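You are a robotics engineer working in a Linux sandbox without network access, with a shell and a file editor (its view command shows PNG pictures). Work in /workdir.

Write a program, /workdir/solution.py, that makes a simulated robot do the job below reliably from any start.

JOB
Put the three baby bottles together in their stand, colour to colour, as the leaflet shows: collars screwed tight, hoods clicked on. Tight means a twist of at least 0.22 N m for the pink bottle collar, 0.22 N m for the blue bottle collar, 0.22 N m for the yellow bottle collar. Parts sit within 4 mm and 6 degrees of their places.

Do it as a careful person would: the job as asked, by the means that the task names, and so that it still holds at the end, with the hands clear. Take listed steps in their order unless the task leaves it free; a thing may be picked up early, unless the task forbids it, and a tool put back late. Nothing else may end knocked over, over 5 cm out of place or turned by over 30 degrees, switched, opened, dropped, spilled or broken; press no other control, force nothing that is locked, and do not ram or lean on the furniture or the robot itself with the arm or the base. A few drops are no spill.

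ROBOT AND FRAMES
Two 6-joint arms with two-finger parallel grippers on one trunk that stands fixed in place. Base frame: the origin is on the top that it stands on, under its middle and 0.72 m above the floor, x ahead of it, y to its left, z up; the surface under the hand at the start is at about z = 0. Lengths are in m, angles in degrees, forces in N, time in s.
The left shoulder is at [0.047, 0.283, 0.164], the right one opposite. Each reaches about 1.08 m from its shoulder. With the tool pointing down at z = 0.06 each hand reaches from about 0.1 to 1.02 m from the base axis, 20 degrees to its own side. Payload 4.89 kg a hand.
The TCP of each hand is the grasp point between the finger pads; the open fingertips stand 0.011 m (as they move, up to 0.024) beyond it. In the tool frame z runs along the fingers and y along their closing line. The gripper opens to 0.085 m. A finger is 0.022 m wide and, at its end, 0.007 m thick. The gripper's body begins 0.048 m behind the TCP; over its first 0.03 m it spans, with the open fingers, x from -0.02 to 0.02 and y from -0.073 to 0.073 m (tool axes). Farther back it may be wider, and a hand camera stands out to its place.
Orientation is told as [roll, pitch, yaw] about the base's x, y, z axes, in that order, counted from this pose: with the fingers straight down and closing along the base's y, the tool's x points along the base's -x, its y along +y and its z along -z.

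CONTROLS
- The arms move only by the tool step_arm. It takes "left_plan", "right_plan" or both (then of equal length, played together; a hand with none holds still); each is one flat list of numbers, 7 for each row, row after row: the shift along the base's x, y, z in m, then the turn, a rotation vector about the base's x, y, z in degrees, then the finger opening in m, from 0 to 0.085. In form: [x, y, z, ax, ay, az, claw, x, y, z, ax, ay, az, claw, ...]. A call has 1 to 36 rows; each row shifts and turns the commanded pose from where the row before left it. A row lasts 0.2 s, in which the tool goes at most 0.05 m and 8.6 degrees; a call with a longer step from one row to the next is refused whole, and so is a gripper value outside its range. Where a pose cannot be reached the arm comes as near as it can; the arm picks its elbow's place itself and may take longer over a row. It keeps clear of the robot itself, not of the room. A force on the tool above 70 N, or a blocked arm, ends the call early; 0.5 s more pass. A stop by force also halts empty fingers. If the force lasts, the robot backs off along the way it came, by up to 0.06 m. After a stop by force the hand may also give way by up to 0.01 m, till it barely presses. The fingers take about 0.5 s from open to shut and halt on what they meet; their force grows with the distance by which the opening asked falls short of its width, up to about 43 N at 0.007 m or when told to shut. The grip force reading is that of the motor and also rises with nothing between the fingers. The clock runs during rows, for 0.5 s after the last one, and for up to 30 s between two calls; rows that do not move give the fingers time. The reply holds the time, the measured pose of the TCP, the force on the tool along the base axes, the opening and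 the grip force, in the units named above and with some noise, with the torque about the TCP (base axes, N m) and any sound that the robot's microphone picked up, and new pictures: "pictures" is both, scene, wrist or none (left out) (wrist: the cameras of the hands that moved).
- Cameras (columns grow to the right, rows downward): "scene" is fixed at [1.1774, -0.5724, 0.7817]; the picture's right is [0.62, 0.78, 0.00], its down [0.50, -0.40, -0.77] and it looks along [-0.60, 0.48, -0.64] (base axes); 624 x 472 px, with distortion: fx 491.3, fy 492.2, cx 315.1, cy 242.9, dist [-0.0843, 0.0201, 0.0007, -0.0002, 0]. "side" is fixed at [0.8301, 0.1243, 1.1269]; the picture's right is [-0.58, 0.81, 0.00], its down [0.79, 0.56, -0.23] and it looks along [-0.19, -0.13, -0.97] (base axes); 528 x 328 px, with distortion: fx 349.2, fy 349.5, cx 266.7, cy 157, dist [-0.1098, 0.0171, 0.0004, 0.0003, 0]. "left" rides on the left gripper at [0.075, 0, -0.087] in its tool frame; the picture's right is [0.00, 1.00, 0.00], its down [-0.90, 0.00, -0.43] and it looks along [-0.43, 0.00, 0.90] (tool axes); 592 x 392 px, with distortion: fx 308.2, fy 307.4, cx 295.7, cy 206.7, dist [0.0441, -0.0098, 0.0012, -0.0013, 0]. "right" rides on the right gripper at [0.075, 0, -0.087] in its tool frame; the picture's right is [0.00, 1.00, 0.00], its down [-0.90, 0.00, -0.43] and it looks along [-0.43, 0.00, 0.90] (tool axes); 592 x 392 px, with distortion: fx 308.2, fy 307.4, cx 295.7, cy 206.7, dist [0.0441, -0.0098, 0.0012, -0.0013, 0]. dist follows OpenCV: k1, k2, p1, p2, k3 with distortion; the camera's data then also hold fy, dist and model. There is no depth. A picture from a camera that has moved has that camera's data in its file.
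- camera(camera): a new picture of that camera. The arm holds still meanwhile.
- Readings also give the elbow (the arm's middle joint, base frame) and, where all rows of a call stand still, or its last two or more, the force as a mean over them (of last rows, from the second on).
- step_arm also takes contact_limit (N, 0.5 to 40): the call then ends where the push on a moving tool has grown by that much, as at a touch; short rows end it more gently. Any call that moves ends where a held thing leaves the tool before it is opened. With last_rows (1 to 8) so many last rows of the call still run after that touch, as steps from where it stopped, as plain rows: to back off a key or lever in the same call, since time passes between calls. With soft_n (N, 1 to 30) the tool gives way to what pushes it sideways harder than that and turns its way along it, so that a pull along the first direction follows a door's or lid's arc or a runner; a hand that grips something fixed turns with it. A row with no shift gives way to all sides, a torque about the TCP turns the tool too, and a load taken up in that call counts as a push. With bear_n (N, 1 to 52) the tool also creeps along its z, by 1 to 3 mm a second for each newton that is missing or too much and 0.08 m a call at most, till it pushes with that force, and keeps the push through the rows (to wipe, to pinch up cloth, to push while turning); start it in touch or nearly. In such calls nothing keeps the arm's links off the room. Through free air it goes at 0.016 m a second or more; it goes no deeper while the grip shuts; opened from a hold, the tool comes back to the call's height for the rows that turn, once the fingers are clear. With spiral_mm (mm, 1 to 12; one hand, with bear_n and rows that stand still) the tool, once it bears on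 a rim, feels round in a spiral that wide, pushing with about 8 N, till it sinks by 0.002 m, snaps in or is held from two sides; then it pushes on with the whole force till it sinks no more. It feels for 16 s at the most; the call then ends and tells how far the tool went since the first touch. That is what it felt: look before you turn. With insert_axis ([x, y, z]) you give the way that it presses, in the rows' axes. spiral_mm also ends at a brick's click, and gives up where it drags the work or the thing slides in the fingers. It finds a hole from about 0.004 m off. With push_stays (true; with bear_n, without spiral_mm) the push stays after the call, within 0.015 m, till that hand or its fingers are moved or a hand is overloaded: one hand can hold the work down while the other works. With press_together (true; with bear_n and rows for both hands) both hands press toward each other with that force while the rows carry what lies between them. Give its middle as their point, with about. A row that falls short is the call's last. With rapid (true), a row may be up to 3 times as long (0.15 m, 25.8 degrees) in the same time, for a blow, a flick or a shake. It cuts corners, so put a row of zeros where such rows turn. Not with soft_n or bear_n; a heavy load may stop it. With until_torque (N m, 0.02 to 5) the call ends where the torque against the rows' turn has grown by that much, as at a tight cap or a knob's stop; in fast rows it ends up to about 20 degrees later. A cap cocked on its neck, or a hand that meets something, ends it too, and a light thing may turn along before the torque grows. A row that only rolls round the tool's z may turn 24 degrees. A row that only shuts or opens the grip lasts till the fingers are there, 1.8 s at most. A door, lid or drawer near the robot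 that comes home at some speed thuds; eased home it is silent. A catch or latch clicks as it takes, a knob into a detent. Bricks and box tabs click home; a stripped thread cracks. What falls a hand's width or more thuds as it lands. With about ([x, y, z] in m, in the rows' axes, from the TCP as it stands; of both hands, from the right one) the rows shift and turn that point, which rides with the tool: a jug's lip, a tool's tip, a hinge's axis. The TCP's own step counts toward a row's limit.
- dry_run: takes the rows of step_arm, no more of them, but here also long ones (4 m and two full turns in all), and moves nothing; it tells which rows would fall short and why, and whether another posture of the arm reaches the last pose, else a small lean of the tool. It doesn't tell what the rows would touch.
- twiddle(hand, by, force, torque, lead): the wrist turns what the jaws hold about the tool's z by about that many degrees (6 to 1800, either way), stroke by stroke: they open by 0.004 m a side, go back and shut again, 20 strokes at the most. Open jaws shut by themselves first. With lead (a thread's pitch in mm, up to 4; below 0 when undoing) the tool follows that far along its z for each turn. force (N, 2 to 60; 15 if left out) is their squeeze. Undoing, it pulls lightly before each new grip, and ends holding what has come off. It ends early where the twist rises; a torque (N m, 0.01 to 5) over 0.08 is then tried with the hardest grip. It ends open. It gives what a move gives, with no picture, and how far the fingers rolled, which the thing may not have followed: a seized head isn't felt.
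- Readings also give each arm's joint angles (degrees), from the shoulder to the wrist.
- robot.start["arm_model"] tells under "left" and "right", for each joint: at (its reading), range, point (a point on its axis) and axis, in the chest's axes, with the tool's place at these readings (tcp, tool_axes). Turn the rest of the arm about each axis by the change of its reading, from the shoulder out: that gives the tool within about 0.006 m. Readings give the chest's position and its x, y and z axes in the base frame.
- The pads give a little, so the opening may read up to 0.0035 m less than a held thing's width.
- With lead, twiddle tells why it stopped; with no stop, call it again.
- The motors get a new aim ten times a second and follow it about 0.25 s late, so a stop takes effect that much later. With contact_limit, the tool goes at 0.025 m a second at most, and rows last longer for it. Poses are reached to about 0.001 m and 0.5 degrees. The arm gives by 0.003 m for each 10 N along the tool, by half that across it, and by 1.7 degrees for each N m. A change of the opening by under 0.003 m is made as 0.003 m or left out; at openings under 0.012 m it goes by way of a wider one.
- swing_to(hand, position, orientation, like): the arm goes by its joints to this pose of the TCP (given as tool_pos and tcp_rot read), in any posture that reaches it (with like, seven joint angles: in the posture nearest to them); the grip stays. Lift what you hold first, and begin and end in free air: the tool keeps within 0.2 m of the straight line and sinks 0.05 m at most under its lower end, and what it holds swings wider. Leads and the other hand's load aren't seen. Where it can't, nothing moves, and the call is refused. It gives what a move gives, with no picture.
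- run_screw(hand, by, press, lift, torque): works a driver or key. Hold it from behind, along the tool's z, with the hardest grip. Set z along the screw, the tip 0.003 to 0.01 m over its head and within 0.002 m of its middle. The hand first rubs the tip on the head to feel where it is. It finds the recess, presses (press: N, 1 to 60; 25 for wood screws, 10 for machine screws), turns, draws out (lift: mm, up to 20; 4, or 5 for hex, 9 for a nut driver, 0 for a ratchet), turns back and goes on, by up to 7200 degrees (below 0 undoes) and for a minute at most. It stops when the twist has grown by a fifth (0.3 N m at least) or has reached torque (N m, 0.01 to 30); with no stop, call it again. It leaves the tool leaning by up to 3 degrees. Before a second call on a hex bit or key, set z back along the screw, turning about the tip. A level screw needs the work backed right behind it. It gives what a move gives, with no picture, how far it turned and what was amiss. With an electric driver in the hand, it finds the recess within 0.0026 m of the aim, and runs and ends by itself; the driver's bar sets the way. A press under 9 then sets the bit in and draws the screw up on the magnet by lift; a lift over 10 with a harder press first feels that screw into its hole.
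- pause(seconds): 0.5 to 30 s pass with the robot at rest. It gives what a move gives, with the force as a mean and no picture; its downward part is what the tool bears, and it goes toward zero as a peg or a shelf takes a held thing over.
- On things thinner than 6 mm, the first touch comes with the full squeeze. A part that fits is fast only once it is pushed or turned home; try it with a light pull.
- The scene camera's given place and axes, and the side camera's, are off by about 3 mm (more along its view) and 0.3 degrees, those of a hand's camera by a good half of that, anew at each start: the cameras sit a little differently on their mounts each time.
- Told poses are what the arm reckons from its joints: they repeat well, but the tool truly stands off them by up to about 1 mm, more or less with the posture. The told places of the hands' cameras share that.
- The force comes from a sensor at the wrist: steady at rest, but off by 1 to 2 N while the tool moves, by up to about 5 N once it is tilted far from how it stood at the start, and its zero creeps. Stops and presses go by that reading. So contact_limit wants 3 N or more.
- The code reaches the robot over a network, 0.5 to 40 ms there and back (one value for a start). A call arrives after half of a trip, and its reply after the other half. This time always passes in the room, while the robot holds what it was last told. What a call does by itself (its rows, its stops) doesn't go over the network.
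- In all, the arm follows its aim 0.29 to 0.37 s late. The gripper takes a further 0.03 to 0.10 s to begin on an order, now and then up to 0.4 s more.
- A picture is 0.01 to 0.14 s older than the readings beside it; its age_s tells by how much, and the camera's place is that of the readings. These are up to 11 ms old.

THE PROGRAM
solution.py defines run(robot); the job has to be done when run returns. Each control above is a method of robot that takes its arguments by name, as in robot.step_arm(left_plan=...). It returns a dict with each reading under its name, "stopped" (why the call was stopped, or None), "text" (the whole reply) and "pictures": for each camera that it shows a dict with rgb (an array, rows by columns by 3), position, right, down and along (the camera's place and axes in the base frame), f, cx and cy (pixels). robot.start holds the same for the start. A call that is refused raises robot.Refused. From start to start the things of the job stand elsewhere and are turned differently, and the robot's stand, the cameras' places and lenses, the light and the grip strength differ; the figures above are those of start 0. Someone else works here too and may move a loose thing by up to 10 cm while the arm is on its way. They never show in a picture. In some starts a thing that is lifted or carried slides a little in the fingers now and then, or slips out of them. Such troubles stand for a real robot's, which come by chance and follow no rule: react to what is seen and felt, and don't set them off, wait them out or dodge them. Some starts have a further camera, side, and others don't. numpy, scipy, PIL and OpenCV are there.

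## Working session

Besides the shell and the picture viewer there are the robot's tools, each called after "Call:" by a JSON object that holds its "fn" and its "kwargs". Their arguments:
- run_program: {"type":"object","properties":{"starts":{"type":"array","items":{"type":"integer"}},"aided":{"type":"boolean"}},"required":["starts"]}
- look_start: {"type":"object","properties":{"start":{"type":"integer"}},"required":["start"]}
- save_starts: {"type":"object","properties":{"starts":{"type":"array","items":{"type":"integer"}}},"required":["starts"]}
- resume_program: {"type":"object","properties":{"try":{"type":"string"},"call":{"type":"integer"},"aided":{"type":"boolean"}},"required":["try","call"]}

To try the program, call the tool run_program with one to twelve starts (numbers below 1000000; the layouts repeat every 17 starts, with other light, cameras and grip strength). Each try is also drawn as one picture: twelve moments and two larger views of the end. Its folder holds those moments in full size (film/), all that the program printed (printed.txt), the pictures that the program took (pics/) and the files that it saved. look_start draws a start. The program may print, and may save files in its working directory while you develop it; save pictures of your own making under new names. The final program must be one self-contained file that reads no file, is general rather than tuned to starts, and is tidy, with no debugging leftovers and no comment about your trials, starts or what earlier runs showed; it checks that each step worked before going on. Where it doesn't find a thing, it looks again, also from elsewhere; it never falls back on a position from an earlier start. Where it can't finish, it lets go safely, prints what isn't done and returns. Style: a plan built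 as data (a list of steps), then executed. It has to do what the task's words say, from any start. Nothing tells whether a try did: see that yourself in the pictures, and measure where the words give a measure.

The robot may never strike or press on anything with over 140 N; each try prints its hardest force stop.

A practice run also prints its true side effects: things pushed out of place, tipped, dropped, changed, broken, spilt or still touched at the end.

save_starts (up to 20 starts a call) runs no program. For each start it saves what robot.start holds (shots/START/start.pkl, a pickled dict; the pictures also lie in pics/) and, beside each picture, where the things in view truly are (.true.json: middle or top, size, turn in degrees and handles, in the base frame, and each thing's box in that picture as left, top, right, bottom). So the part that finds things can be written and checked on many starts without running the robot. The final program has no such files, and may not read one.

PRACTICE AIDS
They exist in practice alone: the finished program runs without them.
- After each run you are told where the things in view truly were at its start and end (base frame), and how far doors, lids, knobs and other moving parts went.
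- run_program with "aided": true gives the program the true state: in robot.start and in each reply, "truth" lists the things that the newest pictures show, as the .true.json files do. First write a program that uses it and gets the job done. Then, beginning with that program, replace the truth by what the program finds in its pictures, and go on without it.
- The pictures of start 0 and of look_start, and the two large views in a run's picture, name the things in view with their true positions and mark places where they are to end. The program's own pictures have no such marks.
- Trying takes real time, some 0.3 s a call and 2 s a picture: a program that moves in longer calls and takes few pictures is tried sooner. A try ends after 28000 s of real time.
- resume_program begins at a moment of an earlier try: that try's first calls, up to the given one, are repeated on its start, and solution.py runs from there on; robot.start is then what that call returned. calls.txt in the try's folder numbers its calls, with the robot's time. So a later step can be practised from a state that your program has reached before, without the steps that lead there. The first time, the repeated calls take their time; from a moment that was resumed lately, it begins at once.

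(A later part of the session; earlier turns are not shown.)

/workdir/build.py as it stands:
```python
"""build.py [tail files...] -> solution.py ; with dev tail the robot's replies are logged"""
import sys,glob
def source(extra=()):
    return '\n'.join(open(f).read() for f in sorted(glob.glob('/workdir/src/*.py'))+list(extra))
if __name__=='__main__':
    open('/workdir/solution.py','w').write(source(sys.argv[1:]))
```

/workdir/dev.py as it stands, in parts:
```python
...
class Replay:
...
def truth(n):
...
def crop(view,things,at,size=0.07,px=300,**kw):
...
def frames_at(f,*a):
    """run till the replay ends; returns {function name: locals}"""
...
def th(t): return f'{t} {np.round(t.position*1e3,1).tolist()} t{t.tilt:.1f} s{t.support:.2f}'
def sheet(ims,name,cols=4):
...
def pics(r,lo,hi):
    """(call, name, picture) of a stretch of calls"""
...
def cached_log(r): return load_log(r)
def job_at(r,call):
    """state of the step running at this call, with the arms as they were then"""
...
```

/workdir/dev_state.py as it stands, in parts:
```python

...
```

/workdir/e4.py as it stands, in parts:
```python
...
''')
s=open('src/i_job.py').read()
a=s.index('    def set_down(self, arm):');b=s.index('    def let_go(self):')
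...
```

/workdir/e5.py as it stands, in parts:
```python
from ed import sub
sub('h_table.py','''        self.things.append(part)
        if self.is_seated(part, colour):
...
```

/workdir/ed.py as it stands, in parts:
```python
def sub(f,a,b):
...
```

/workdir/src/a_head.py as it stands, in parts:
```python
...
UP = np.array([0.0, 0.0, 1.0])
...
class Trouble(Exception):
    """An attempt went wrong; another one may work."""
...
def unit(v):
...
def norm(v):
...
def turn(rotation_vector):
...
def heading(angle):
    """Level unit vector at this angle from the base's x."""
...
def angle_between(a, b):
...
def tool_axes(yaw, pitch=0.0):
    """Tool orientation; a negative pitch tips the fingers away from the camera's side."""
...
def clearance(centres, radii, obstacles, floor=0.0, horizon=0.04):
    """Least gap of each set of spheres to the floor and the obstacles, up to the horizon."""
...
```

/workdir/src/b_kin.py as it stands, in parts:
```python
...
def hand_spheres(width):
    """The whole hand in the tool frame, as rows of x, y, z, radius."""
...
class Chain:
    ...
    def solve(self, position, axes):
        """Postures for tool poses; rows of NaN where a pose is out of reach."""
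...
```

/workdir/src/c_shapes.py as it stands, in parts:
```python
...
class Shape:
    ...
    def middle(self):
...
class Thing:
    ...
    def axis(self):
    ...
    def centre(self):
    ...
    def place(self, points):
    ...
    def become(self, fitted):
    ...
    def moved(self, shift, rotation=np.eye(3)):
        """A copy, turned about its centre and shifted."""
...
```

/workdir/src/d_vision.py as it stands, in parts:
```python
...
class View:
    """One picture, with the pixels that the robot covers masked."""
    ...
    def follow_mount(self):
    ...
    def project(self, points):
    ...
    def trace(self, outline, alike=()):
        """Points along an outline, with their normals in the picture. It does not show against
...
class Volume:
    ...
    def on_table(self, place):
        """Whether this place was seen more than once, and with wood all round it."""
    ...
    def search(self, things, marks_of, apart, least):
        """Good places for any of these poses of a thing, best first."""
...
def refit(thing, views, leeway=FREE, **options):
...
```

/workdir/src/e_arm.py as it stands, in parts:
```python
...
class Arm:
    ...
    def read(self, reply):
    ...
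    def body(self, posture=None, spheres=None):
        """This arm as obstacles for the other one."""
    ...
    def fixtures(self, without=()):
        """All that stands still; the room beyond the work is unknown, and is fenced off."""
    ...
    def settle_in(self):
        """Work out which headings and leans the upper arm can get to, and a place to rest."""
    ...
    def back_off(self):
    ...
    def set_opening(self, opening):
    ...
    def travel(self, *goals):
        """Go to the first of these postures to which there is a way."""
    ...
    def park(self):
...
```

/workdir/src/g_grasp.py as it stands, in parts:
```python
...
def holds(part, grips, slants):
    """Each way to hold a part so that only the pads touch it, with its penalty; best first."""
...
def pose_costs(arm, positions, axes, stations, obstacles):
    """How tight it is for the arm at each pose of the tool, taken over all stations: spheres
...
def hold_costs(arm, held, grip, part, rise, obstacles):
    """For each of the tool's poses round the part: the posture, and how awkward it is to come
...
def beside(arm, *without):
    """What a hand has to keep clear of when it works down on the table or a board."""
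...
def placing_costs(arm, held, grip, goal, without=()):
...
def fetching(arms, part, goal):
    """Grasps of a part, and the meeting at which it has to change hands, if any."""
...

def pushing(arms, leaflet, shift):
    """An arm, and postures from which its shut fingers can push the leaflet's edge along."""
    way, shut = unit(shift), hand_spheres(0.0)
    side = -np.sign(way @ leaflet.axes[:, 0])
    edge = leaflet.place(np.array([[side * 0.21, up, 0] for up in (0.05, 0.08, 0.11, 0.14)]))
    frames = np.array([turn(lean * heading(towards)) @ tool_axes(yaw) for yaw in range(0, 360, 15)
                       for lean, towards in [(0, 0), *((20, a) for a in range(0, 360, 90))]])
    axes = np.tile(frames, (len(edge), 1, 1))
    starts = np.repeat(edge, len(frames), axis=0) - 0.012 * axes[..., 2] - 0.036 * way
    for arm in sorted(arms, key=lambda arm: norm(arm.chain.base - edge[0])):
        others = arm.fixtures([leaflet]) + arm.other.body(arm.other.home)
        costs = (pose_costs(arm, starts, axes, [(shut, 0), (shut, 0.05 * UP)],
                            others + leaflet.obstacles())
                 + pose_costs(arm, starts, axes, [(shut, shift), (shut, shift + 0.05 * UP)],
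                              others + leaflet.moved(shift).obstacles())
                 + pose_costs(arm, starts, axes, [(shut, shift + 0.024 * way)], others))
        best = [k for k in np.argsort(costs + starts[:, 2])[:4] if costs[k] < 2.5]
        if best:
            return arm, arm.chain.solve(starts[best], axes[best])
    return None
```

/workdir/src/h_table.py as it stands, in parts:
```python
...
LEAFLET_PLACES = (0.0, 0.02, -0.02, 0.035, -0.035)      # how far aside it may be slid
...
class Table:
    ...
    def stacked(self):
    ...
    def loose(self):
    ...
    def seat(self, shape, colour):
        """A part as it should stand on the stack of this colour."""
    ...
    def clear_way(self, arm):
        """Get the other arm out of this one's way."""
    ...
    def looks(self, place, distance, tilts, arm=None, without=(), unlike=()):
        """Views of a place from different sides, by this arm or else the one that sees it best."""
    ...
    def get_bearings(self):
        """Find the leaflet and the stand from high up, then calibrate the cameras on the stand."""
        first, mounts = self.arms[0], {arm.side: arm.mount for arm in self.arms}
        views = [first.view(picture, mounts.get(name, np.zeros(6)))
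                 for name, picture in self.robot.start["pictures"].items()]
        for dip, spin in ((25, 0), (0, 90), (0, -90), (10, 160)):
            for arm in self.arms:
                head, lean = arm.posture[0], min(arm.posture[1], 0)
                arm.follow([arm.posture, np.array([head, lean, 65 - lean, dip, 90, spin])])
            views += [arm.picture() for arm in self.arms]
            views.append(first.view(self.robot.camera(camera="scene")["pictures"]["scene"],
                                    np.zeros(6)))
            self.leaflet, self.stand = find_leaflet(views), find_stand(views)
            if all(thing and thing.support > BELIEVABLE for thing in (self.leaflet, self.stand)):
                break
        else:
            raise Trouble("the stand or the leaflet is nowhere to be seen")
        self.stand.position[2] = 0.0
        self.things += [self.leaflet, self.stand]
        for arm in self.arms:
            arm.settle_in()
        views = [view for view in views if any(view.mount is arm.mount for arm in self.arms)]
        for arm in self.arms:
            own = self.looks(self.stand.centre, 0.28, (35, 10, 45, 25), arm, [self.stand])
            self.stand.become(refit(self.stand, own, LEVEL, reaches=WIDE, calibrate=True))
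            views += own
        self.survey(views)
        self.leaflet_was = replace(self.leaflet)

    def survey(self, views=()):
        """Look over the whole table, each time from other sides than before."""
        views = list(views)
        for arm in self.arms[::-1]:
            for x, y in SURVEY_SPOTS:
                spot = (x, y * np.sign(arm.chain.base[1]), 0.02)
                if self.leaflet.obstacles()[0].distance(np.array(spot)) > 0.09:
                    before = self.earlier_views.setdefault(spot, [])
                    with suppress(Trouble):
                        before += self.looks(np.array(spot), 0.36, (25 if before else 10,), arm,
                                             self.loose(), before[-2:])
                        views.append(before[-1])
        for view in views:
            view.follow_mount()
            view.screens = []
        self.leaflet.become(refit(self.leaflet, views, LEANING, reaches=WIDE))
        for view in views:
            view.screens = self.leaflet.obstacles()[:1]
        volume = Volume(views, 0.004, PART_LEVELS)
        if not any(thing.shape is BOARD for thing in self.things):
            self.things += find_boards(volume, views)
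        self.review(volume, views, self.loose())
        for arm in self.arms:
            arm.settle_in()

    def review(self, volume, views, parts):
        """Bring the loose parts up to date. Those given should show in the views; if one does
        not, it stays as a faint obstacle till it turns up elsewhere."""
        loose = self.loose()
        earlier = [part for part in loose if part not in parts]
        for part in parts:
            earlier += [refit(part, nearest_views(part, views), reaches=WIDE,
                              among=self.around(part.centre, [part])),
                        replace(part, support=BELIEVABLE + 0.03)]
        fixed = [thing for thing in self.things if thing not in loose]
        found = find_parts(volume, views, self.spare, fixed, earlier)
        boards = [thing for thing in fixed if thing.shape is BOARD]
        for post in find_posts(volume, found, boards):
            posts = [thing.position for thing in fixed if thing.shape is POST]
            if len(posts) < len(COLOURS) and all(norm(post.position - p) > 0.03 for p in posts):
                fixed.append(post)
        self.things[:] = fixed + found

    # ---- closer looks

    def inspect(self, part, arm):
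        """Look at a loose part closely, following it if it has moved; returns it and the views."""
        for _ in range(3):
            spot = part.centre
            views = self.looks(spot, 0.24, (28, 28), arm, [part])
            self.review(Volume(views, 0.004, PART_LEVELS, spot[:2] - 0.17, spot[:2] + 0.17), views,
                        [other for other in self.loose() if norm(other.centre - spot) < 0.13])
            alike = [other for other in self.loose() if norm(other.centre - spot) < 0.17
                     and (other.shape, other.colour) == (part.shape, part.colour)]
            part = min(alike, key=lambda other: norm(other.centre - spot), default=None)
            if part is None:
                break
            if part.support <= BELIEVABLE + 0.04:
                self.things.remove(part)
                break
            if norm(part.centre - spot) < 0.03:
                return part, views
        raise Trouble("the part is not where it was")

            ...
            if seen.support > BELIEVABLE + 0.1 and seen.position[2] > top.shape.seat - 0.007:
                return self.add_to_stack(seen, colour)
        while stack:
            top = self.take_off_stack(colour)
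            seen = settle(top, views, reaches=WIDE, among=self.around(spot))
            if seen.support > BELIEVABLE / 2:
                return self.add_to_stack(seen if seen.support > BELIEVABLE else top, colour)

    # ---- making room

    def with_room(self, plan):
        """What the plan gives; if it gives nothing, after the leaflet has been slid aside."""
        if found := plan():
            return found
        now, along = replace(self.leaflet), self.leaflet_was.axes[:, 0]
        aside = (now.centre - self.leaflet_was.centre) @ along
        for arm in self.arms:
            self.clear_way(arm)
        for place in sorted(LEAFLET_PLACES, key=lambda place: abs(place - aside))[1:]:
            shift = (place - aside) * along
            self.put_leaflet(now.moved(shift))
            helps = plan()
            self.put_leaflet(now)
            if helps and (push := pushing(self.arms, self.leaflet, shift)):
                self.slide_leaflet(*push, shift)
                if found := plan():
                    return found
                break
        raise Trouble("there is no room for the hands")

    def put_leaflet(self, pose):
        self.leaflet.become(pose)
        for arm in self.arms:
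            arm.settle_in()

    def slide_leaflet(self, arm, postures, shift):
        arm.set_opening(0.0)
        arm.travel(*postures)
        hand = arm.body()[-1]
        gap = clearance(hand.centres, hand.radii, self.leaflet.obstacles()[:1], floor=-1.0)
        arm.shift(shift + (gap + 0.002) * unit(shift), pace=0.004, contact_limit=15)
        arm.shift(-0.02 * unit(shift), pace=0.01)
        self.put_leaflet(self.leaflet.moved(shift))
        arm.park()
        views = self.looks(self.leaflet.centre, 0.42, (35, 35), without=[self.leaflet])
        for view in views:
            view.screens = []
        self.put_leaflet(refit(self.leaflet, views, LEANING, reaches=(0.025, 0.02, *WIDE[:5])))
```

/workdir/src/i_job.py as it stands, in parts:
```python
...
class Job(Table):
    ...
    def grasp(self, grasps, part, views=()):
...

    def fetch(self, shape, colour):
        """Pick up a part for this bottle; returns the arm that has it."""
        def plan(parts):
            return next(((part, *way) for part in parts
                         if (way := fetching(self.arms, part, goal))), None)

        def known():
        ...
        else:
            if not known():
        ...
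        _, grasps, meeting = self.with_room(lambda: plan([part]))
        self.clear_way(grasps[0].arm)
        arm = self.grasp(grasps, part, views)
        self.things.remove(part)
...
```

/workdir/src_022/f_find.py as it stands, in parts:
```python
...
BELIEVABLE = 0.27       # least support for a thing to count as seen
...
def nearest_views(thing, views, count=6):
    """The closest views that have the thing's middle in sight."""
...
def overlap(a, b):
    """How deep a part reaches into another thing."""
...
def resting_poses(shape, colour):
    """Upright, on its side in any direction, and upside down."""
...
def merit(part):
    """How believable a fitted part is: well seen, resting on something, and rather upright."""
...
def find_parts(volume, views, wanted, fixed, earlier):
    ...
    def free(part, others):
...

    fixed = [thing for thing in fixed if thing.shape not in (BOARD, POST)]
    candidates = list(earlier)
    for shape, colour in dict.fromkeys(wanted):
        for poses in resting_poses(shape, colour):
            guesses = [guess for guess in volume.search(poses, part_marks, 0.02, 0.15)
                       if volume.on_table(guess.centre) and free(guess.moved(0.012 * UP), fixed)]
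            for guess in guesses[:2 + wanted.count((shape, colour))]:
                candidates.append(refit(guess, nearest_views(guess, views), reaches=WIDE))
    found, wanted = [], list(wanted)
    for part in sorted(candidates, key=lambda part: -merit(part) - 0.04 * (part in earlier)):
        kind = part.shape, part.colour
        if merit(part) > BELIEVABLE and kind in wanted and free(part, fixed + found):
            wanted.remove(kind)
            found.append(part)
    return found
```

```bash
cd /workdir && cat > t38.py <<'E'
from dev import *
job=job_at('027_start8',313)
print([th(t) for t in job.things])
part=[t for t in job.loose() if t.shape is TEAT][0];goal=job.seat(TEAT,'yellow')
for a in job.arms: a.read(cached_log('027_start8')[314][2])
for grips_,slants in ((TEAT.grips,SLANTS),(TEAT.spare_grips,SPARE_SLANTS)):
  for pen,grip,held in holds(part,grips_,slants):
    out=[]
    for arm in job.arms:
        obstacles=beside(arm,part)+arm.other.body(arm.other.home)
        p,c=hold_costs(arm,held,grip,part,LIFT,obstacles)
        out.append((int(np.isfinite(c).sum()),round(c.min(),1),round(placing_costs(arm,held,grip,goal,[part])[1].min(),1)))
    print(round(pen,1),grip.height,grip.opening,round(angle_between(held.axis,-UP)*np.sign(held.axis[0])),out)
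E
python3 t38.py
```

```text
['leaflet [305.7, -26.0, 4.2] t60.5 s0.50', 'stand [473.3, -20.8, 0.0] t0.1 s0.39', 'board [507.9, -304.6, -0.1] t0.2 s0.79', 'board [508.3, 266.2, -0.1] t0.1 s0.64', 'post [512.0, -306.0, 10.0] t0.0 s1.16', 'post [512.0, -226.0, 10.0] t0.0 s1.01', 'post [512.0, -390.0, 10.0] t0.0 s1.00', 'pink bottle [466.7, -106.3, 4.9] t0.1 s0.76', 'blue bottle [467.7, -21.0, 5.0] t0.1 s0.59', 'yellow bottle [468.1, 64.5, 5.1] t0.0 s0.78', 'vent [466.3, -106.2, 38.8] t0.1 s0.85', 'vent [468.3, -20.8, 39.0] t0.1 s0.82', 'vent [468.8, 64.7, 39.1] t0.1 s0.87', 'teat [466.9, -105.9, 106.0] t0.0 s0.66', 'blue collar [549.7, 366.0, 7.5] t1.5 s0.85', 'yellow collar [515.4, 158.0, 11.5] t1.7 s0.81', 'pink collar [573.5, 286.5, 7.7] t2.3 s0.80', 'blue hood [378.8, 314.1, 7.6] t1.2 s0.79', 'pink hood [413.4, 230.7, 8.1] t2.0 s0.73', 'yellow hood [384.7, 400.1, 3.3] t17.0 s0.62', 'teat [553.2, -236.6, 3.4] t1.7 s0.59', 'teat [468.2, -20.4, 106.0] t0.0 s0.61']
0.0 0.005 0.043000000000000003 0 [(0, np.float64(inf), np.float64(1.4)), (0, np.float64(inf), np.float64(1.4))]
0.3 0.005 0.043000000000000003 -15 [(0, np.float64(inf), np.float64(1.3)), (0, np.float64(inf), np.float64(1.3))]
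0.3 0.005 0.043000000000000003 15 [(0, np.float64(inf), np.float64(1.3)), (0, np.float64(inf), np.float64(1.3))]
0.7 0.005 0.043000000000000003 -30 [(0, np.float64(inf), np.float64(1.3)), (0, np.float64(inf), np.float64(1.3))]
0.7 0.005 0.043000000000000003 30 [(0, np.float64(inf), np.float64(1.3)), (0, np.float64(inf), np.float64(1.3))]
1.0 0.005 0.043000000000000003 -45 [(0, np.float64(inf), np.float64(1.3)), (0, np.float64(inf), np.float64(1.3))]
1.0 0.005 0.043000000000000003 45 [(0, np.float64(inf), np.float64(1.3)), (0, np.float64(inf), np.float64(1.3))]
1.3 0.005 0.043000000000000003 -60 [(0, np.float64(inf), np.float64(1.3)), (0, np.float64(inf), np.float64(1.3))]
1.3 0.005 0.043000000000000003 60 [(0, np.float64(inf), np.float64(1.3)), (0, np.float64(inf), np.float64(1.3))]
1.5 0.005 0.033 0 [(0, np.float64(inf), np.float64(1.4)), (0, np.float64(inf), np.float64(1.4))]
1.6 0.005 0.043000000000000003 -70 [(0, np.float64(inf), np.float64(1.3)), (0, np.float64(inf), np.float64(1.3))]
1.6 0.005 0.043000000000000003 70 [(0, np.float64(inf), np.float64(1.3)), (0, np.float64(inf), np.float64(inf))]
1.7 0.005 0.043000000000000003 -78 [(0, np.float64(inf), np.float64(1.6)), (0, np.float64(inf), np.float64(3.2))]
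1.7 0.005 0.043000000000000003 78 [(0, np.float64(inf), np.float64(1.3)), (0, np.float64(inf), np.float64(inf))]
1.8 0.005 0.033 -15 [(0, np.float64(inf), np.float64(1.3)), (0, np.float64(inf), np.float64(1.3))]
1.8 0.005 0.033 15 [(0, np.float64(inf), np.float64(1.3)), (0, np.float64(inf), np.float64(1.3))]
1.9 0.005 0.043000000000000003 -84 [(0, np.float64(inf), np.float64(inf)), (0, np.float64(inf), np.float64(inf))]
1.9 0.005 0.043000000000000003 84 [(0, np.float64(inf), np.float64(1.3)), (0, np.float64(inf), np.float64(inf))]
2.0 0.005 0.043000000000000003 -90 [(0, np.float64(inf), np.float64(inf)), (0, np.float64(inf), np.float64(inf))]
2.0 0.005 0.043000000000000003 90 [(0, np.float64(inf), np.float64(1.4)), (0, np.float64(inf), np.float64(inf))]
2.2 0.005 0.033 -30 [(0, np.float64(inf), np.float64(1.3)), (0, np.float64(inf), np.float64(1.3))]
2.2 0.005 0.033 30 [(0, np.float64(inf), np.float64(1.3)), (0, np.float64(inf), np.float64(1.3))]
2.5 0.005 0.033 -45 [(0, np.float64(inf), np.float64(1.3)), (0, np.float64(inf), np.float64(1.3))]
2.5 0.005 0.033 45 [(0, np.float64(inf), np.float64(1.3)), (0, np.float64(inf), np.float64(1.3))]
2.8 0.005 0.033 -60 [(0, np.float64(inf), np.float64(1.3)), (0, np.float64(inf), np.float64(1.3))]
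2.8 0.005 0.033 60 [(0, np.float64(inf), np.float64(1.3)), (0, np.float64(inf), np.float64(1.3))]
3.1 0.005 0.033 -70 [(0, np.float64(inf), np.float64(1.3)), (0, np.float64(inf), np.float64(1.3))]
3.1 0.005 0.033 70 [(0, np.float64(inf), np.float64(1.3)), (0, np.float64(inf), np.float64(inf))]
3.2 0.005 0.033 -78 [(0, np.float64(inf), np.float64(1.6)), (0, np.float64(inf), np.float64(3.2))]
3.2 0.005 0.033 78 [(0, np.float64(inf), np.float64(1.3)), (0, np.float64(inf), np.float64(inf))]
3.4 0.005 0.033 -84 [(0, np.float64(inf), np.float64(inf)), (0, np.float64(inf), np.float64(inf))]
3.4 0.005 0.033 84 [(0, np.float64(inf), np.float64(1.3)), (0, np.float64(inf), np.float64(inf))]
3.5 0.005 0.033 -90 [(0, np.float64(inf), np.float64(inf)), (0, np.float64(inf), np.float64(inf))]
3.5 0.005 0.033 90 [(0, np.float64(inf), np.float64(1.4)), (0, np.float64(inf), np.float64(inf))]
0.0 0.0015 0.051000000000000004 0 [(0, np.float64(inf), np.float64(inf)), (0, np.float64(inf), np.float64(inf))]
0.3 0.0015 0.051000000000000004 -15 [(0, np.float64(inf), np.float64(inf)), (0, np.float64(inf), np.float64(inf))]
0.3 0.0015 0.051000000000000004 15 [(0, np.float64(inf), np.float64(inf)), (0, np.float64(inf), np.float64(inf))]
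0.7 0.0015 0.051000000000000004 -30 [(0, np.float64(inf), np.float64(inf)), (0, np.float64(inf), np.float64(inf))]
0.7 0.0015 0.051000000000000004 30 [(0, np.float64(inf), np.float64(inf)), (0, np.float64(inf), np.float64(inf))]
1.0 0.0015 0.051000000000000004 -45 [(0, np.float64(inf), np.float64(inf)), (0, np.float64(inf), np.float64(inf))]
1.0 0.0015 0.051000000000000004 45 [(0, np.float64(inf), np.float64(inf)), (0, np.float64(inf), np.float64(inf))]
1.3 0.0015 0.051000000000000004 -60 [(0, np.float64(inf), np.float64(inf)), (0, np.float64(inf), np.float64(inf))]
1.3 0.0015 0.051000000000000004 60 [(0, np.float64(inf), np.float64(inf)), (0, np.float64(inf), np.float64(inf))]
1.5 0.0015 0.041 0 [(0, np.float64(inf), np.float64(inf)), (0, np.float64(inf), np.float64(inf))]
1.6 0.0015 0.051000000000000004 -70 [(0, np.float64(inf), np.float64(inf)), (0, np.float64(inf), np.float64(inf))]
1.6 0.0015 0.051000000000000004 70 [(0, np.float64(inf), np.float64(inf)), (0, np.float64(inf), np.float64(inf))]
1.7 0.0015 0.051000000000000004 -78 [(0, np.float64(inf), np.float64(inf)), (0, np.float64(inf), np.float64(inf))]
1.7 0.0015 0.051000000000000004 78 [(0, np.float64(inf), np.float64(inf)), (0, np.float64(inf), np.float64(inf))]
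1.8 0.0015 0.041 -15 [(0, np.float64(inf), np.float64(inf)), (0, np.float64(inf), np.float64(inf))]
1.8 0.0015 0.041 15 [(0, np.float64(inf), np.float64(inf)), (0, np.float64(inf), np.float64(inf))]
1.9 0.0015 0.051000000000000004 -84 [(0, np.float64(inf), np.float64(inf)), (0, np.float64(inf), np.float64(inf))]
1.9 0.0015 0.051000000000000004 84 [(0, np.float64(inf), np.float64(inf)), (0, np.float64(inf), np.float64(inf))]
2.0 0.0015 0.051000000000000004 -90 [(0, np.float64(inf), np.float64(inf)), (0, np.float64(inf), np.float64(inf))]
2.0 0.0015 0.051000000000000004 90 [(0, np.float64(inf), np.float64(inf)), (0, np.float64(inf), np.float64(inf))]
2.2 0.0015 0.041 -30 [(0, np.float64(inf), np.float64(inf)), (0, np.float64(inf), np.float64(inf))]
2.2 0.0015 0.041 30 [(0, np.float64(inf), np.float64(inf)), (0, np.float64(inf), np.float64(inf))]
2.3 0.0015 0.051000000000000004 -105 [(0, np.float64(inf), np.float64(inf)), (0, np.float64(inf), np.float64(inf))]
2.3 0.0015 0.051000000000000004 105 [(0, np.float64(inf), np.float64(inf)), (0, np.float64(inf), np.float64(inf))]
2.5 0.0015 0.041 -45 [(0, np.float64(inf), np.float64(inf)), (0, np.float64(inf), np.float64(inf))]
2.5 0.0015 0.041 45 [(0, np.float64(inf), np.float64(inf)), (0, np.float64(inf), np.float64(inf))]
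2.7 0.0015 0.051000000000000004 -120 [(0, np.float64(inf), np.float64(inf)), (0, np.float64(inf), np.float64(inf))]
2.7 0.0015 0.051000000000000004 120 [(0, np.float64(inf), np.float64(inf)), (0, np.float64(inf), np.float64(inf))]
2.8 0.0015 0.041 -60 [(0, np.float64(inf), np.float64(inf)), (0, np.float64(inf), np.float64(inf))]
2.8 0.0015 0.041 60 [(0, np.float64(inf), np.float64(inf)), (0, np.float64(inf), np.float64(inf))]
3.0 0.0015 0.051000000000000004 -135 [(0, np.float64(inf), np.float64(inf)), (0, np.float64(inf), np.float64(inf))]
3.0 0.0015 0.051000000000000004 135 [(0, np.float64(inf), np.float64(inf)), (0, np.float64(inf), np.float64(inf))]
3.1 0.0015 0.041 -70 [(0, np.float64(inf), np.float64(inf)), (0, np.float64(inf), np.float64(inf))]
3.1 0.0015 0.041 70 [(0, np.float64(inf), np.float64(inf)), (0, np.float64(inf), np.float64(inf))]
3.2 0.0015 0.041 -78 [(0, np.float64(inf), np.float64(inf)), (0, np.float64(inf), np.float64(inf))]
3.2 0.0015 0.041 78 [(0, np.float64(inf), np.float64(inf)), (0, np.float64(inf), np.float64(inf))]
3.3 0.0015 0.051000000000000004 -150 [(0, np.float64(inf), np.float64(inf)), (0, np.float64(inf), np.float64(inf))]
3.3 0.0015 0.051000000000000004 150 [(0, np.float64(inf), np.float64(inf)), (0, np.float64(inf), np.float64(inf))]
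3.4 0.0015 0.041 -84 [(0, np.float64(inf), np.float64(inf)), (0, np.float64(inf), np.float64(inf))]
3.4 0.0015 0.041 84 [(0, np.float64(inf), np.float64(inf)), (0, np.float64(inf), np.float64(inf))]
3.5 0.0015 0.041 -90 [(0, np.float64(inf), np.float64(inf)), (0, np.float64(inf), np.float64(inf))]
3.5 0.0015 0.041 90 [(0, np.float64(inf), np.float64(inf)), (0, np.float64(inf), np.float64(inf))]
3.7 0.0015 0.051000000000000004 -165 [(0, np.float64(inf), np.float64(inf)), (0, np.float64(inf), np.float64(inf))]
3.7 0.0015 0.051000000000000004 165 [(0, np.float64(inf), np.float64(inf)), (0, np.float64(inf), np.float64(inf))]
3.8 0.0015 0.041 -105 [(0, np.float64(inf), np.float64(inf)), (0, np.float64(inf), np.float64(inf))]
3.8 0.0015 0.041 105 [(0, np.float64(inf), np.float64(inf)), (0, np.float64(inf), np.float64(inf))]
4.0 0.0015 0.051000000000000004 180 [(0, np.float64(inf), np.float64(inf)), (0, np.float64(inf), np.float64(inf))]
4.2 0.0015 0.041 -120 [(0, np.float64(inf), np.float64(inf)), (0, np.float64(inf), np.float64(inf))]
4.2 0.0015 0.041 120 [(0, np.float64(inf), np.float64(inf)), (0, np.float64(inf), np.float64(inf))]
4.5 0.0015 0.041 -135 [(0, np.float64(inf), np.float64(inf)), (0, np.float64(inf), np.float64(inf))]
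4.5 0.0015 0.041 135 [(0, np.float64(inf), np.float64(inf)), (0, np.float64(inf), np.float64(inf))]
4.8 0.0015 0.041 -150 [(0, np.float64(inf), np.float64(inf)), (0, np.float64(inf), np.float64(inf))]
4.8 0.0015 0.041 150 [(0, np.float64(inf), np.float64(inf)), (0, np.float64(inf), np.float64(inf))]
5.2 0.0015 0.041 -165 [(0, np.float64(inf), np.float64(inf)), (0, np.float64(inf), np.float64(inf))]
5.2 0.0015 0.041 165 [(0, np.float64(inf), np.float64(inf)), (0, np.float64(inf), np.float64(inf))]
5.5 0.0015 0.041 180 [(0, np.float64(inf), np.float64(inf)), (0, np.float64(inf), np.float64(inf))]
```

```bash
cd /workdir && grep -v "^      fit" runs/027_start12/trace.txt | cut -c1-160 | grep -B3 -A2 -m1 "no room"; cat > t38.py <<'E'
from dev import *
c=int([l for l in open('runs/027_start12/trace.txt') if 'no room' in l][0].split(']')[0][1:])
job=job_at('027_start12',c)
print([th(t) for t in job.things if norm(t.centre[:2]-[.45,-.17])<.2])
print([t for t in truth(12) if 'vent' in t['name']])
v=[t for t in job.loose() if t.shape is VENT][0]
best=sorted([(norm(p['position']-v.centre),i,k,p) for i,k,p in pics('027_start12',0,c) if k in('left','right') and (lambda u:(u>30).all() and u[0]<560 and u[1]<300)(View(p,np.zeros(6)).project(v.centre))],key=lambda x:x[0])[:6]
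sheet([crop(View(p,np.zeros(6)),[v],v.centre,0.1,330) for _,i,k,p in best],'a',3);print([b[1] for b in best])
E
python3 t38.py
```

```text
[156] > lower right vent
    = True 1.4
[162] > put vent yellow
[163] !! put there is no room for the hands
[163] > recover vent yellow
[163] > let_go
['stand [472.4, -21.0, 0.0] t0.1 s0.74', 'board [508.4, -306.2, -0.2] t0.1 s0.67', 'post [512.0, -222.0, 10.0] t0.0 s1.14', 'post [516.0, -306.0, 10.0] t0.0 s1.09', 'pink bottle [466.4, -107.5, 5.1] t0.1 s0.74', 'blue bottle [466.8, -22.1, 5.0] t0.1 s0.80', 'vent [466.9, -107.2, 39.0] t0.0 s0.83', 'vent [415.0, -174.0, 4.4] t78.2 s0.75', 'vent [467.0, -20.6, 39.0] t0.0 s0.84']
[{'name': 'vent tube', 'centre': [0.453, -0.169, 0.011], 'size': [0.033, 0.033, 0.079], 'yaw': -46.0, 'tilt': 79, 'foot_top_z': [-0.017, 0.038], 'box': [-15, -6, 30, 75]}, {'name': 'vent tube', 'centre': [0.563, -0.174, 0.04], 'size': [0.033, 0.033, 0.079], 'yaw': -178.0, 'tilt': 0, 'foot_top_z': [0.0, 0.079], 'box': [-21, 135, 50, 170]}, {'name': 'vent tube', 'centre': [0.536, -0.231, 0.021], 'size': [0.033, 0.033, 0.079], 'yaw': -45.0, 'tilt': 79, 'foot_top_z': [-0.006, 0.048], 'box': [-25, 117, 13, 143]}]
[111, 126, 118, 143, 12, 41]
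```

View /workdir/v/a.png

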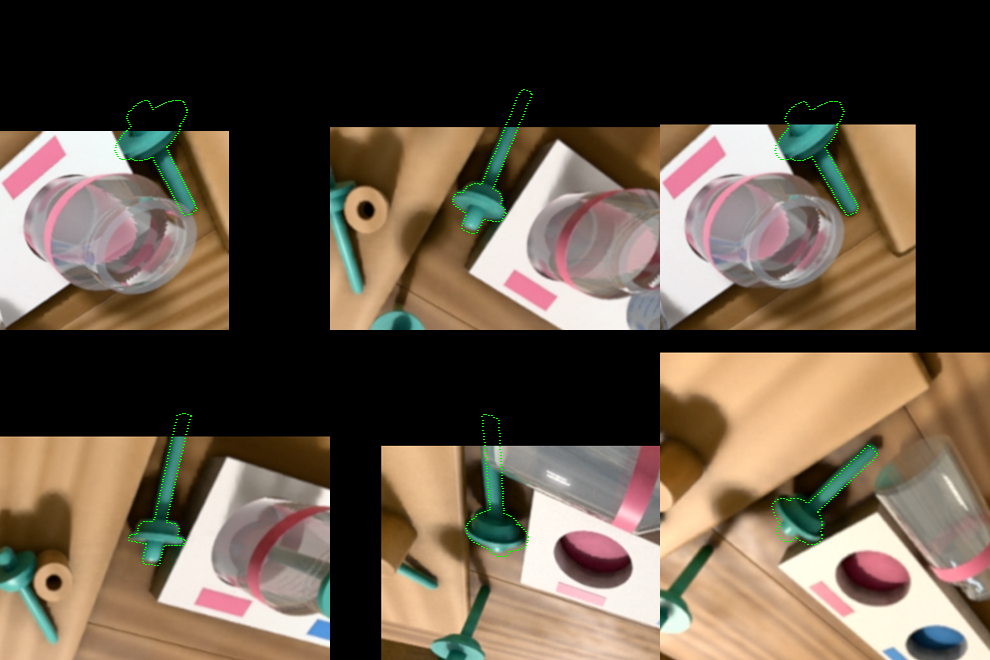

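```bash
cd /workdir && cat > t39.py <<'E'
from dev import *
r='027_start8'
rb=Replay(r,39);job=Job(rb)
_fp=find_parts
def find_parts(volume,views,wanted,fixed,earlier):
    pickle.dump((volume,views,),open('v/vol8.pkl','wb')) if 0 else None
    G['a']=volume,views,wanted,fixed,earlier
    return _fp(volume,views,wanted,fixed,earlier)
import dev;G={};dev.find_parts=find_parts
frames_at(job.get_bearings)
volume,views,wanted,fixed,earlier=G['a']
fixed=[t for t in fixed if t.shape not in (BOARD,POST)]
P=np.array([.327,-.118,.025])
for poses in resting_poses(BOTTLE,'yellow'):
    for g in volume.search(poses,part_marks,0.02,0.15)[:6]:
        f=refit(g,nearest_views(g,views),reaches=WIDE)
        print(g.centre,round(g.tilt),round(g.support,2),volume.on_table(g.centre),[round(overlap(g.moved(.012*UP),o),3) for o in fixed],'->',f.centre,round(f.support,2),round(merit(f),2),[round(overlap(f,o),3) for o in fixed])
g=Thing(BOTTLE,'yellow',P-[0,0,.049],np.eye(3))
sheet([crop(v,[],P,0.12,240) for v in nearest_views(g,views,8)],'a',4)
E
python3 t39.py
```

```text
returned
[0.136 0.142 0.054] 0 0.79 True [np.float64(0.022), np.float64(-0.04)] -> [0.1651 0.1644 0.0784] 0.15 0.03 [np.float64(0.016), np.float64(-0.04)]
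[-0.024  0.162  0.054] 0 0.77 True [np.float64(-0.04), np.float64(-0.04)] -> [-0.0295  0.1627  0.0547] 0.05 0.05 [np.float64(-0.04), np.float64(-0.04)]
[ 0.008 -0.102  0.054] 0 0.75 False [np.float64(-0.04), np.float64(-0.04)] -> [ 0.0299 -0.1021  0.0523] 0.05 0.04 [np.float64(-0.04), np.float64(-0.04)]
[0.452 0.038 0.054] 0 0.74 False [np.float64(-0.04), np.float64(0.006)] -> [0.4599 0.0363 0.0497] 0.17 0.17 [np.float64(-0.04), np.float64(0.021)]
[0.48  0.058 0.054] 0 0.71 False [np.float64(-0.04), np.float64(0.006)] -> [0.4847 0.0523 0.0571] 0.13 0.12 [np.float64(-0.04), np.float64(0.012)]
[0.152 0.106 0.054] 0 0.7 False [np.float64(0.03), np.float64(-0.04)] -> [0.1524 0.1002 0.0603] 0.09 0.08 [np.float64(0.034), np.float64(-0.04)]
[0.484  0.046  0.0303] 90 1.38 False [np.float64(-0.04), np.float64(0.006)] -> [0.4918 0.0524 0.0153] 0.21 -0.06 [np.float64(-0.04), np.float64(0.037)]
[0.484  0.07   0.0303] 90 1.3 True [np.float64(-0.04), np.float64(0.006)] -> [0.4917 0.0671 0.0152] 0.12 -0.02 [np.float64(-0.04), np.float64(0.033)]
[0.448  0.054  0.0303] 90 1.29 False [np.float64(-0.04), np.float64(0.006)] -> [0.4557 0.0593 0.0263] 0.19 0.17 [np.float64(-0.04), np.float64(0.022)]
[0.384  0.386  0.0303] 90 1.15 True [np.float64(-0.04), np.float64(-0.04)] -> [0.3783 0.3885 0.0225] 0.09 -0.1 [np.float64(-0.04), np.float64(-0.04)]
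[0.388  0.41   0.0303] 90 1.1 True [np.float64(-0.04), np.float64(-0.04)] -> [0.3927 0.4137 0.0324] 0.05 0.03 [np.float64(-0.04), np.float64(-0.04)]
[ 0.332  -0.114   0.0303] 90 1.06 True [np.float64(-0.013), np.float64(-0.04)] -> [ 0.3269 -0.1178  0.0254] 0.55 0.53 [np.float64(0.0), np.float64(-0.04)]
[0.392 0.402 0.054] 180 0.89 True [np.float64(-0.04), np.float64(-0.04)] -> [0.3852 0.4029 0.0278] 0.04 -0.36 [np.float64(-0.04), np.float64(-0.04)]
[0.448 0.046 0.054] 180 0.85 False [np.float64(-0.04), np.float64(0.006)] -> [0.4541 0.0413 0.0605] 0.07 0.04 [np.float64(-0.04), np.float64(0.011)]
[-0.004 -0.114  0.054] 180 0.82 False [np.float64(-0.04), np.float64(-0.04)] -> [-0.0009 -0.1107  0.062 ] 0.04 0.01 [np.float64(-0.04), np.float64(-0.04)]
[-0.036  0.178  0.054] 180 0.8 False [np.float64(-0.04), np.float64(-0.04)] -> [-0.0467  0.1796  0.0554] 0.08 0.04 [np.float64(-0.04), np.float64(-0.04)]
[0.484 0.046 0.054] 180 0.8 False [np.float64(-0.04), np.float64(0.006)] -> [0.4848 0.0389 0.0565] 0.1 0.06 [np.float64(-0.04), np.float64(0.015)]
[-0.036  0.15   0.054] 180 0.79 False [np.float64(-0.04), np.float64(-0.04)] -> [-0.0395  0.1456  0.0531] 0.06 0.02 [np.float64(-0.04), np.float64(-0.04)]
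```

View /workdir/v/a.png

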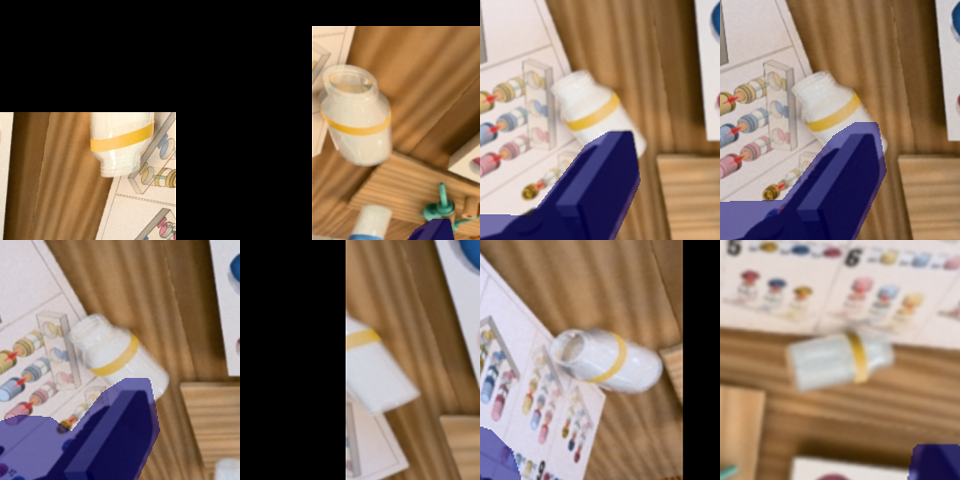

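```bash
cd /workdir && python3 - <<'E'
from ed import sub
sub('f_find.py',"""    fixed = [thing for thing in fixed if thing.shape not in (BOARD, POST)]
    candidates = list(earlier)
    for shape, colour in dict.fromkeys(wanted):
        for poses in resting_poses(shape, colour):
            guesses = [guess for guess in volume.search(poses, part_marks, 0.02, 0.15)
                       if volume.on_table(guess.centre) and free(guess.moved(0.012 * UP), fixed)]
            for guess in guesses[:2 + wanted.count((shape, colour))]:
                candidates.append(refit(guess, nearest_views(guess, views), reaches=WIDE))
    found, wanted = [], list(wanted)
    for part in sorted(candidates, key=lambda part: -merit(part) - 0.04 * (part in earlier)):
        kind = part.shape, part.colour
        if merit(part) > BELIEVABLE and kind in wanted and free(part, fixed + found):
            wanted.remove(kind)
            found.append(part)
    return found""","""    fixed = [thing for thing in fixed if thing.shape not in (BOARD, POST)]
    candidates, found, wanted = list(earlier), [], list(wanted)
    for extra in (2, 6):        # the second round digs deeper for what is still missing
        for shape, colour in dict.fromkeys(wanted):
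            for poses in resting_poses(shape, colour):
                guesses = [guess for guess in volume.search(poses, part_marks, 0.02, 0.15)
                           if volume.on_table(guess.centre)
                           and free(guess.moved(0.012 * UP), fixed + found)]
                candidates += [refit(guess, nearest_views(guess, views), reaches=WIDE)
                               for guess in guesses[:extra + wanted.count((shape, colour))]]
        for part in sorted(candidates, key=lambda part: -merit(part) - 0.04 * (part in earlier)):
            kind = part.shape, part.colour
            if merit(part) > BELIEVABLE and kind in wanted and free(part, fixed + found):
                wanted.remove(kind)
                found.append(part)
    return found


def grounded(part, boards):
    \"\"\"A part, raised out of the table or a board if its fit has sunk into one.\"\"\"
    points = part.place(part.shape.points)
    inland = clearance(points[:, None] * [1, 1, 0], 0.0,
                       [board.obstacles()[0] for board in boards], floor=-1.0) < -0.006
    return part.moved(max((0.01 * inland - points[:, 2]).max(), 0) * UP)""")
sub('h_table.py',"""        self.things[:] = fixed + found
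""","""        self.things[:] = fixed + [grounded(part, boards) for part in found]
""")
sub('h_table.py',"""        for view in views:
            view.follow_mount()
            view.screens = []
        self.leaflet.become(refit(self.leaflet, views, LEANING, reaches=WIDE))
        for view in views:
            view.screens = self.leaflet.obstacles()[:1]
        volume""","""        for view in views:
            view.follow_mount()
        if self.leaflet_was is None:
            self.refit_leaflet(views, WIDE)
            self.leaflet_was = replace(self.leaflet)
        volume""")
sub('h_table.py',"""        self.survey(views)
        self.leaflet_was = replace(self.leaflet)
""","""        self.survey(views)
""")
s=open('src/h_table.py').read()
i=s.index("    # ---- making room")
s=s[:i]+'''    # ---- making room

    def put_at(self, thing, pose):
        thing.become(pose)
        if thing is self.leaflet:
            for arm in self.arms:
                arm.settle_in()

    def refit_leaflet(self, views, reaches):
        for view in views:
            view.screens = []
        self.put_at(self.leaflet, refit(self.leaflet, views, LEANING, reaches=reaches))
        for view in views:
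            view.screens = self.leaflet.obstacles()[:1]

    def slide(self, thing, shifts, plan):
        """Push a thing by the first of these shifts that lets the plan work; tells if it did."""
        now = replace(thing)
        for arm in self.arms:
            self.clear_way(arm)
        for shift in shifts:
            if push := pushing(self.arms, thing, shift):
                self.put_at(thing, now.moved(shift))
                helps = plan()
                self.put_at(thing, now)
                if helps:
                    self.push(thing, *push, shift)
                    return True
        return False

    def push(self, thing, arm, postures, shift):
        arm.set_opening(0.0)
        arm.travel(*postures)
        hand = arm.body()[-1]
        gap = clearance(hand.centres, hand.radii, thing.obstacles(), floor=-1.0)
        arm.shift(shift + (gap + 0.002) * unit(shift), pace=0.004, contact_limit=15)
        arm.shift(-0.02 * unit(shift), pace=0.01)
        arm.back_off()
        self.put_at(thing, thing.moved(shift))
        arm.park()

    def with_room(self, plan):
        """What the plan gives; if it gives nothing, after the leaflet has been slid aside."""
        if found := plan():
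            return found
        along = self.leaflet_was.axes[:, 0]
        aside = (self.leaflet.centre - self.leaflet_was.centre) @ along
        shifts = sorted(np.array(LEAFLET_PLACES) - aside, key=abs)[1:]
        if self.slide(self.leaflet, np.outer(shifts, along), plan):
            views = self.looks(self.leaflet.centre, 0.42, (35, 35), without=[self.leaflet])
            self.refit_leaflet(views, (0.025, 0.02, *WIDE[:5]))
            if found := plan():
                return found
        raise Cramped("there is no room for the hands")

    def push_free(self, part, plan):
        """Push a part that is hemmed in to where the plan works."""
        def rubs(shift):
            return max(overlap(part.moved(share * shift + 0.002 * UP), thing)
                       for share in (0.2, 0.4, 0.6, 0.8, 1) for thing in self.things
                       if thing is not part)

        shifts = [length * heading(angle) for length in (0.04, 0.08) for angle in range(0, 360, 15)]
        shifts = sorted((shift for shift in shifts if rubs(shift) < max(rubs(0 * UP), 0) + 0.003),
                        key=lambda shift: max(rubs(shift), 0))
        if part not in self.loose() or not self.slide(part, shifts, plan):
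            raise Cramped(f"there is no room for the hands at the {part}")
'''
open('src/h_table.py','w').write(s)
s=open('src/g_grasp.py').read()
i=s.index("def pushing(")
s=s[:i]+'''def pushing(arms, thing, shift):
    """An arm, and postures from which its shut fingers can push a thing along: the leaflet by
    its side edge, a part low down behind its middle."""
    way, shut = unit(shift), hand_spheres(0.0)
    if thing.shape is LEAFLET:
        side, run_up, limit = -np.sign(way @ thing.axes[:, 0]), 0.036, 2.5
        spots = thing.place(np.array([[side * 0.21, up, 0] for up in (0.05, 0.08, 0.11, 0.14)]))
    else:
        back, run_up, limit = ((thing.place(thing.shape.points) - thing.centre) @ way).min(), 0.02, 12
        spots = [[*(thing.centre + back * way)[:2], thing.lowest + up] for up in (0.02, 0.027)]
    frames = np.array([turn(lean * heading(towards)) @ tool_axes(yaw) for yaw in range(0, 360, 15)
                       for lean, towards in [(0, 0), *((20, a) for a in range(0, 360, 90))]])
    axes = np.tile(frames, (len(spots), 1, 1))
    starts = np.repeat(spots, len(frames), axis=0) - 0.012 * axes[..., 2] - run_up * way
    stroke = shift + (run_up - 0.012) * way
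    for arm in sorted(arms, key=lambda arm: norm(arm.chain.base - spots[0])):
        others = arm.fixtures([thing]) + arm.other.body(arm.other.home)
        costs = (pose_costs(arm, starts, axes, [(shut, 0), (shut, 0.05 * UP)],
                            others + thing.obstacles())
                 + pose_costs(arm, starts, axes, [(shut, shift), (shut, shift + 0.05 * UP)],
                              others + thing.moved(shift).obstacles())
                 + pose_costs(arm, starts, axes, [(shut, k / 4 * stroke) for k in (4, 3, 2, 1)],
                              others))
        best = [k for k in np.argsort(costs + starts[:, 2])[:4] if costs[k] < limit]
        if best:
            return arm, arm.chain.solve(starts[best], axes[best])
    return None
'''
open('src/g_grasp.py','w').write(s)
s=open('src/i_job.py').read()
i=s.index("    def fetch(");j=s.index("        self.clear_way(grasps[0].arm)\n        arm = self.grasp(grasps, part, views)")
s=s[:i]+'''    def choose(self, shape, colour, plan):
        """The part that is to go on this stack next, and close views of it."""
        def known():
            return sorted((part for part in self.loose()
                           if (part.shape, part.colour) == kind(shape, colour)),
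                          key=lambda part: (part.tilt > 45, -part.centre[2]))

        if part := self.askew.get(colour):
            return part, self.looks(part.centre, 0.24, (35, 50), without=self.stacked())
        if not known():
            self.survey()
        if not known():
            raise Trouble(f"no {self.seat(shape, colour)} is to be seen")
        try:
            part, grasps, _ = self.with_room(lambda: plan(known()))
        except Cramped:
            return self.inspect(self.arms[0].random.choice(known()))
        return self.inspect(part, grasps[0].arm)

    def fetch(self, shape, colour):
        """Pick up a part for this bottle; returns the arm that has it."""
        def plan(parts):
            return next(((part, *way) for part in parts
                         if (way := fetching(self.arms, part, self.seat(shape, colour)))), None)

        part, views = self.choose(shape, colour, plan)
        try:
            _, grasps, meeting = self.with_room(lambda: plan([part]))
        except Cramped:
            self.push_free(part, lambda: plan([part]))
            part, views = self.inspect(part)
            _, grasps, meeting = self.with_room(lambda: plan([part]))
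'''+s[j:]
open('src/i_job.py','w').write(s)
sub('h_table.py',"def inspect(self, part, arm):","def inspect(self, part, arm=None):")
E
grep -n -A3 "class Trouble" src/a_head.py; grep -n -A14 "^def clearance" src/a_head.py
```

```text
25:class Trouble(Exception):
26-    """An attempt went wrong; another one may work."""
27-
28-
147:def clearance(centres, radii, obstacles, floor=0.0, horizon=0.04):
148-    """Least gap of each set of spheres to the floor and the obstacles, up to the horizon."""
149-    gap = centres[..., 2] - floor
150-    radii = np.broadcast_to(radii, gap.shape)
151-    squares = dot(centres, centres)
152-    for obstacle in obstacles:
153-        middle, reach = obstacle.bounds()
154-        near = squares - 2 * (centres @ middle) + middle @ middle < (radii + reach + horizon) ** 2
155-        if near.any():
156-            gap[near] = np.minimum(gap[near], obstacle.distance(centres[near]))
157-    return np.minimum((gap - radii).min(axis=-1), horizon)
158-
159-
```

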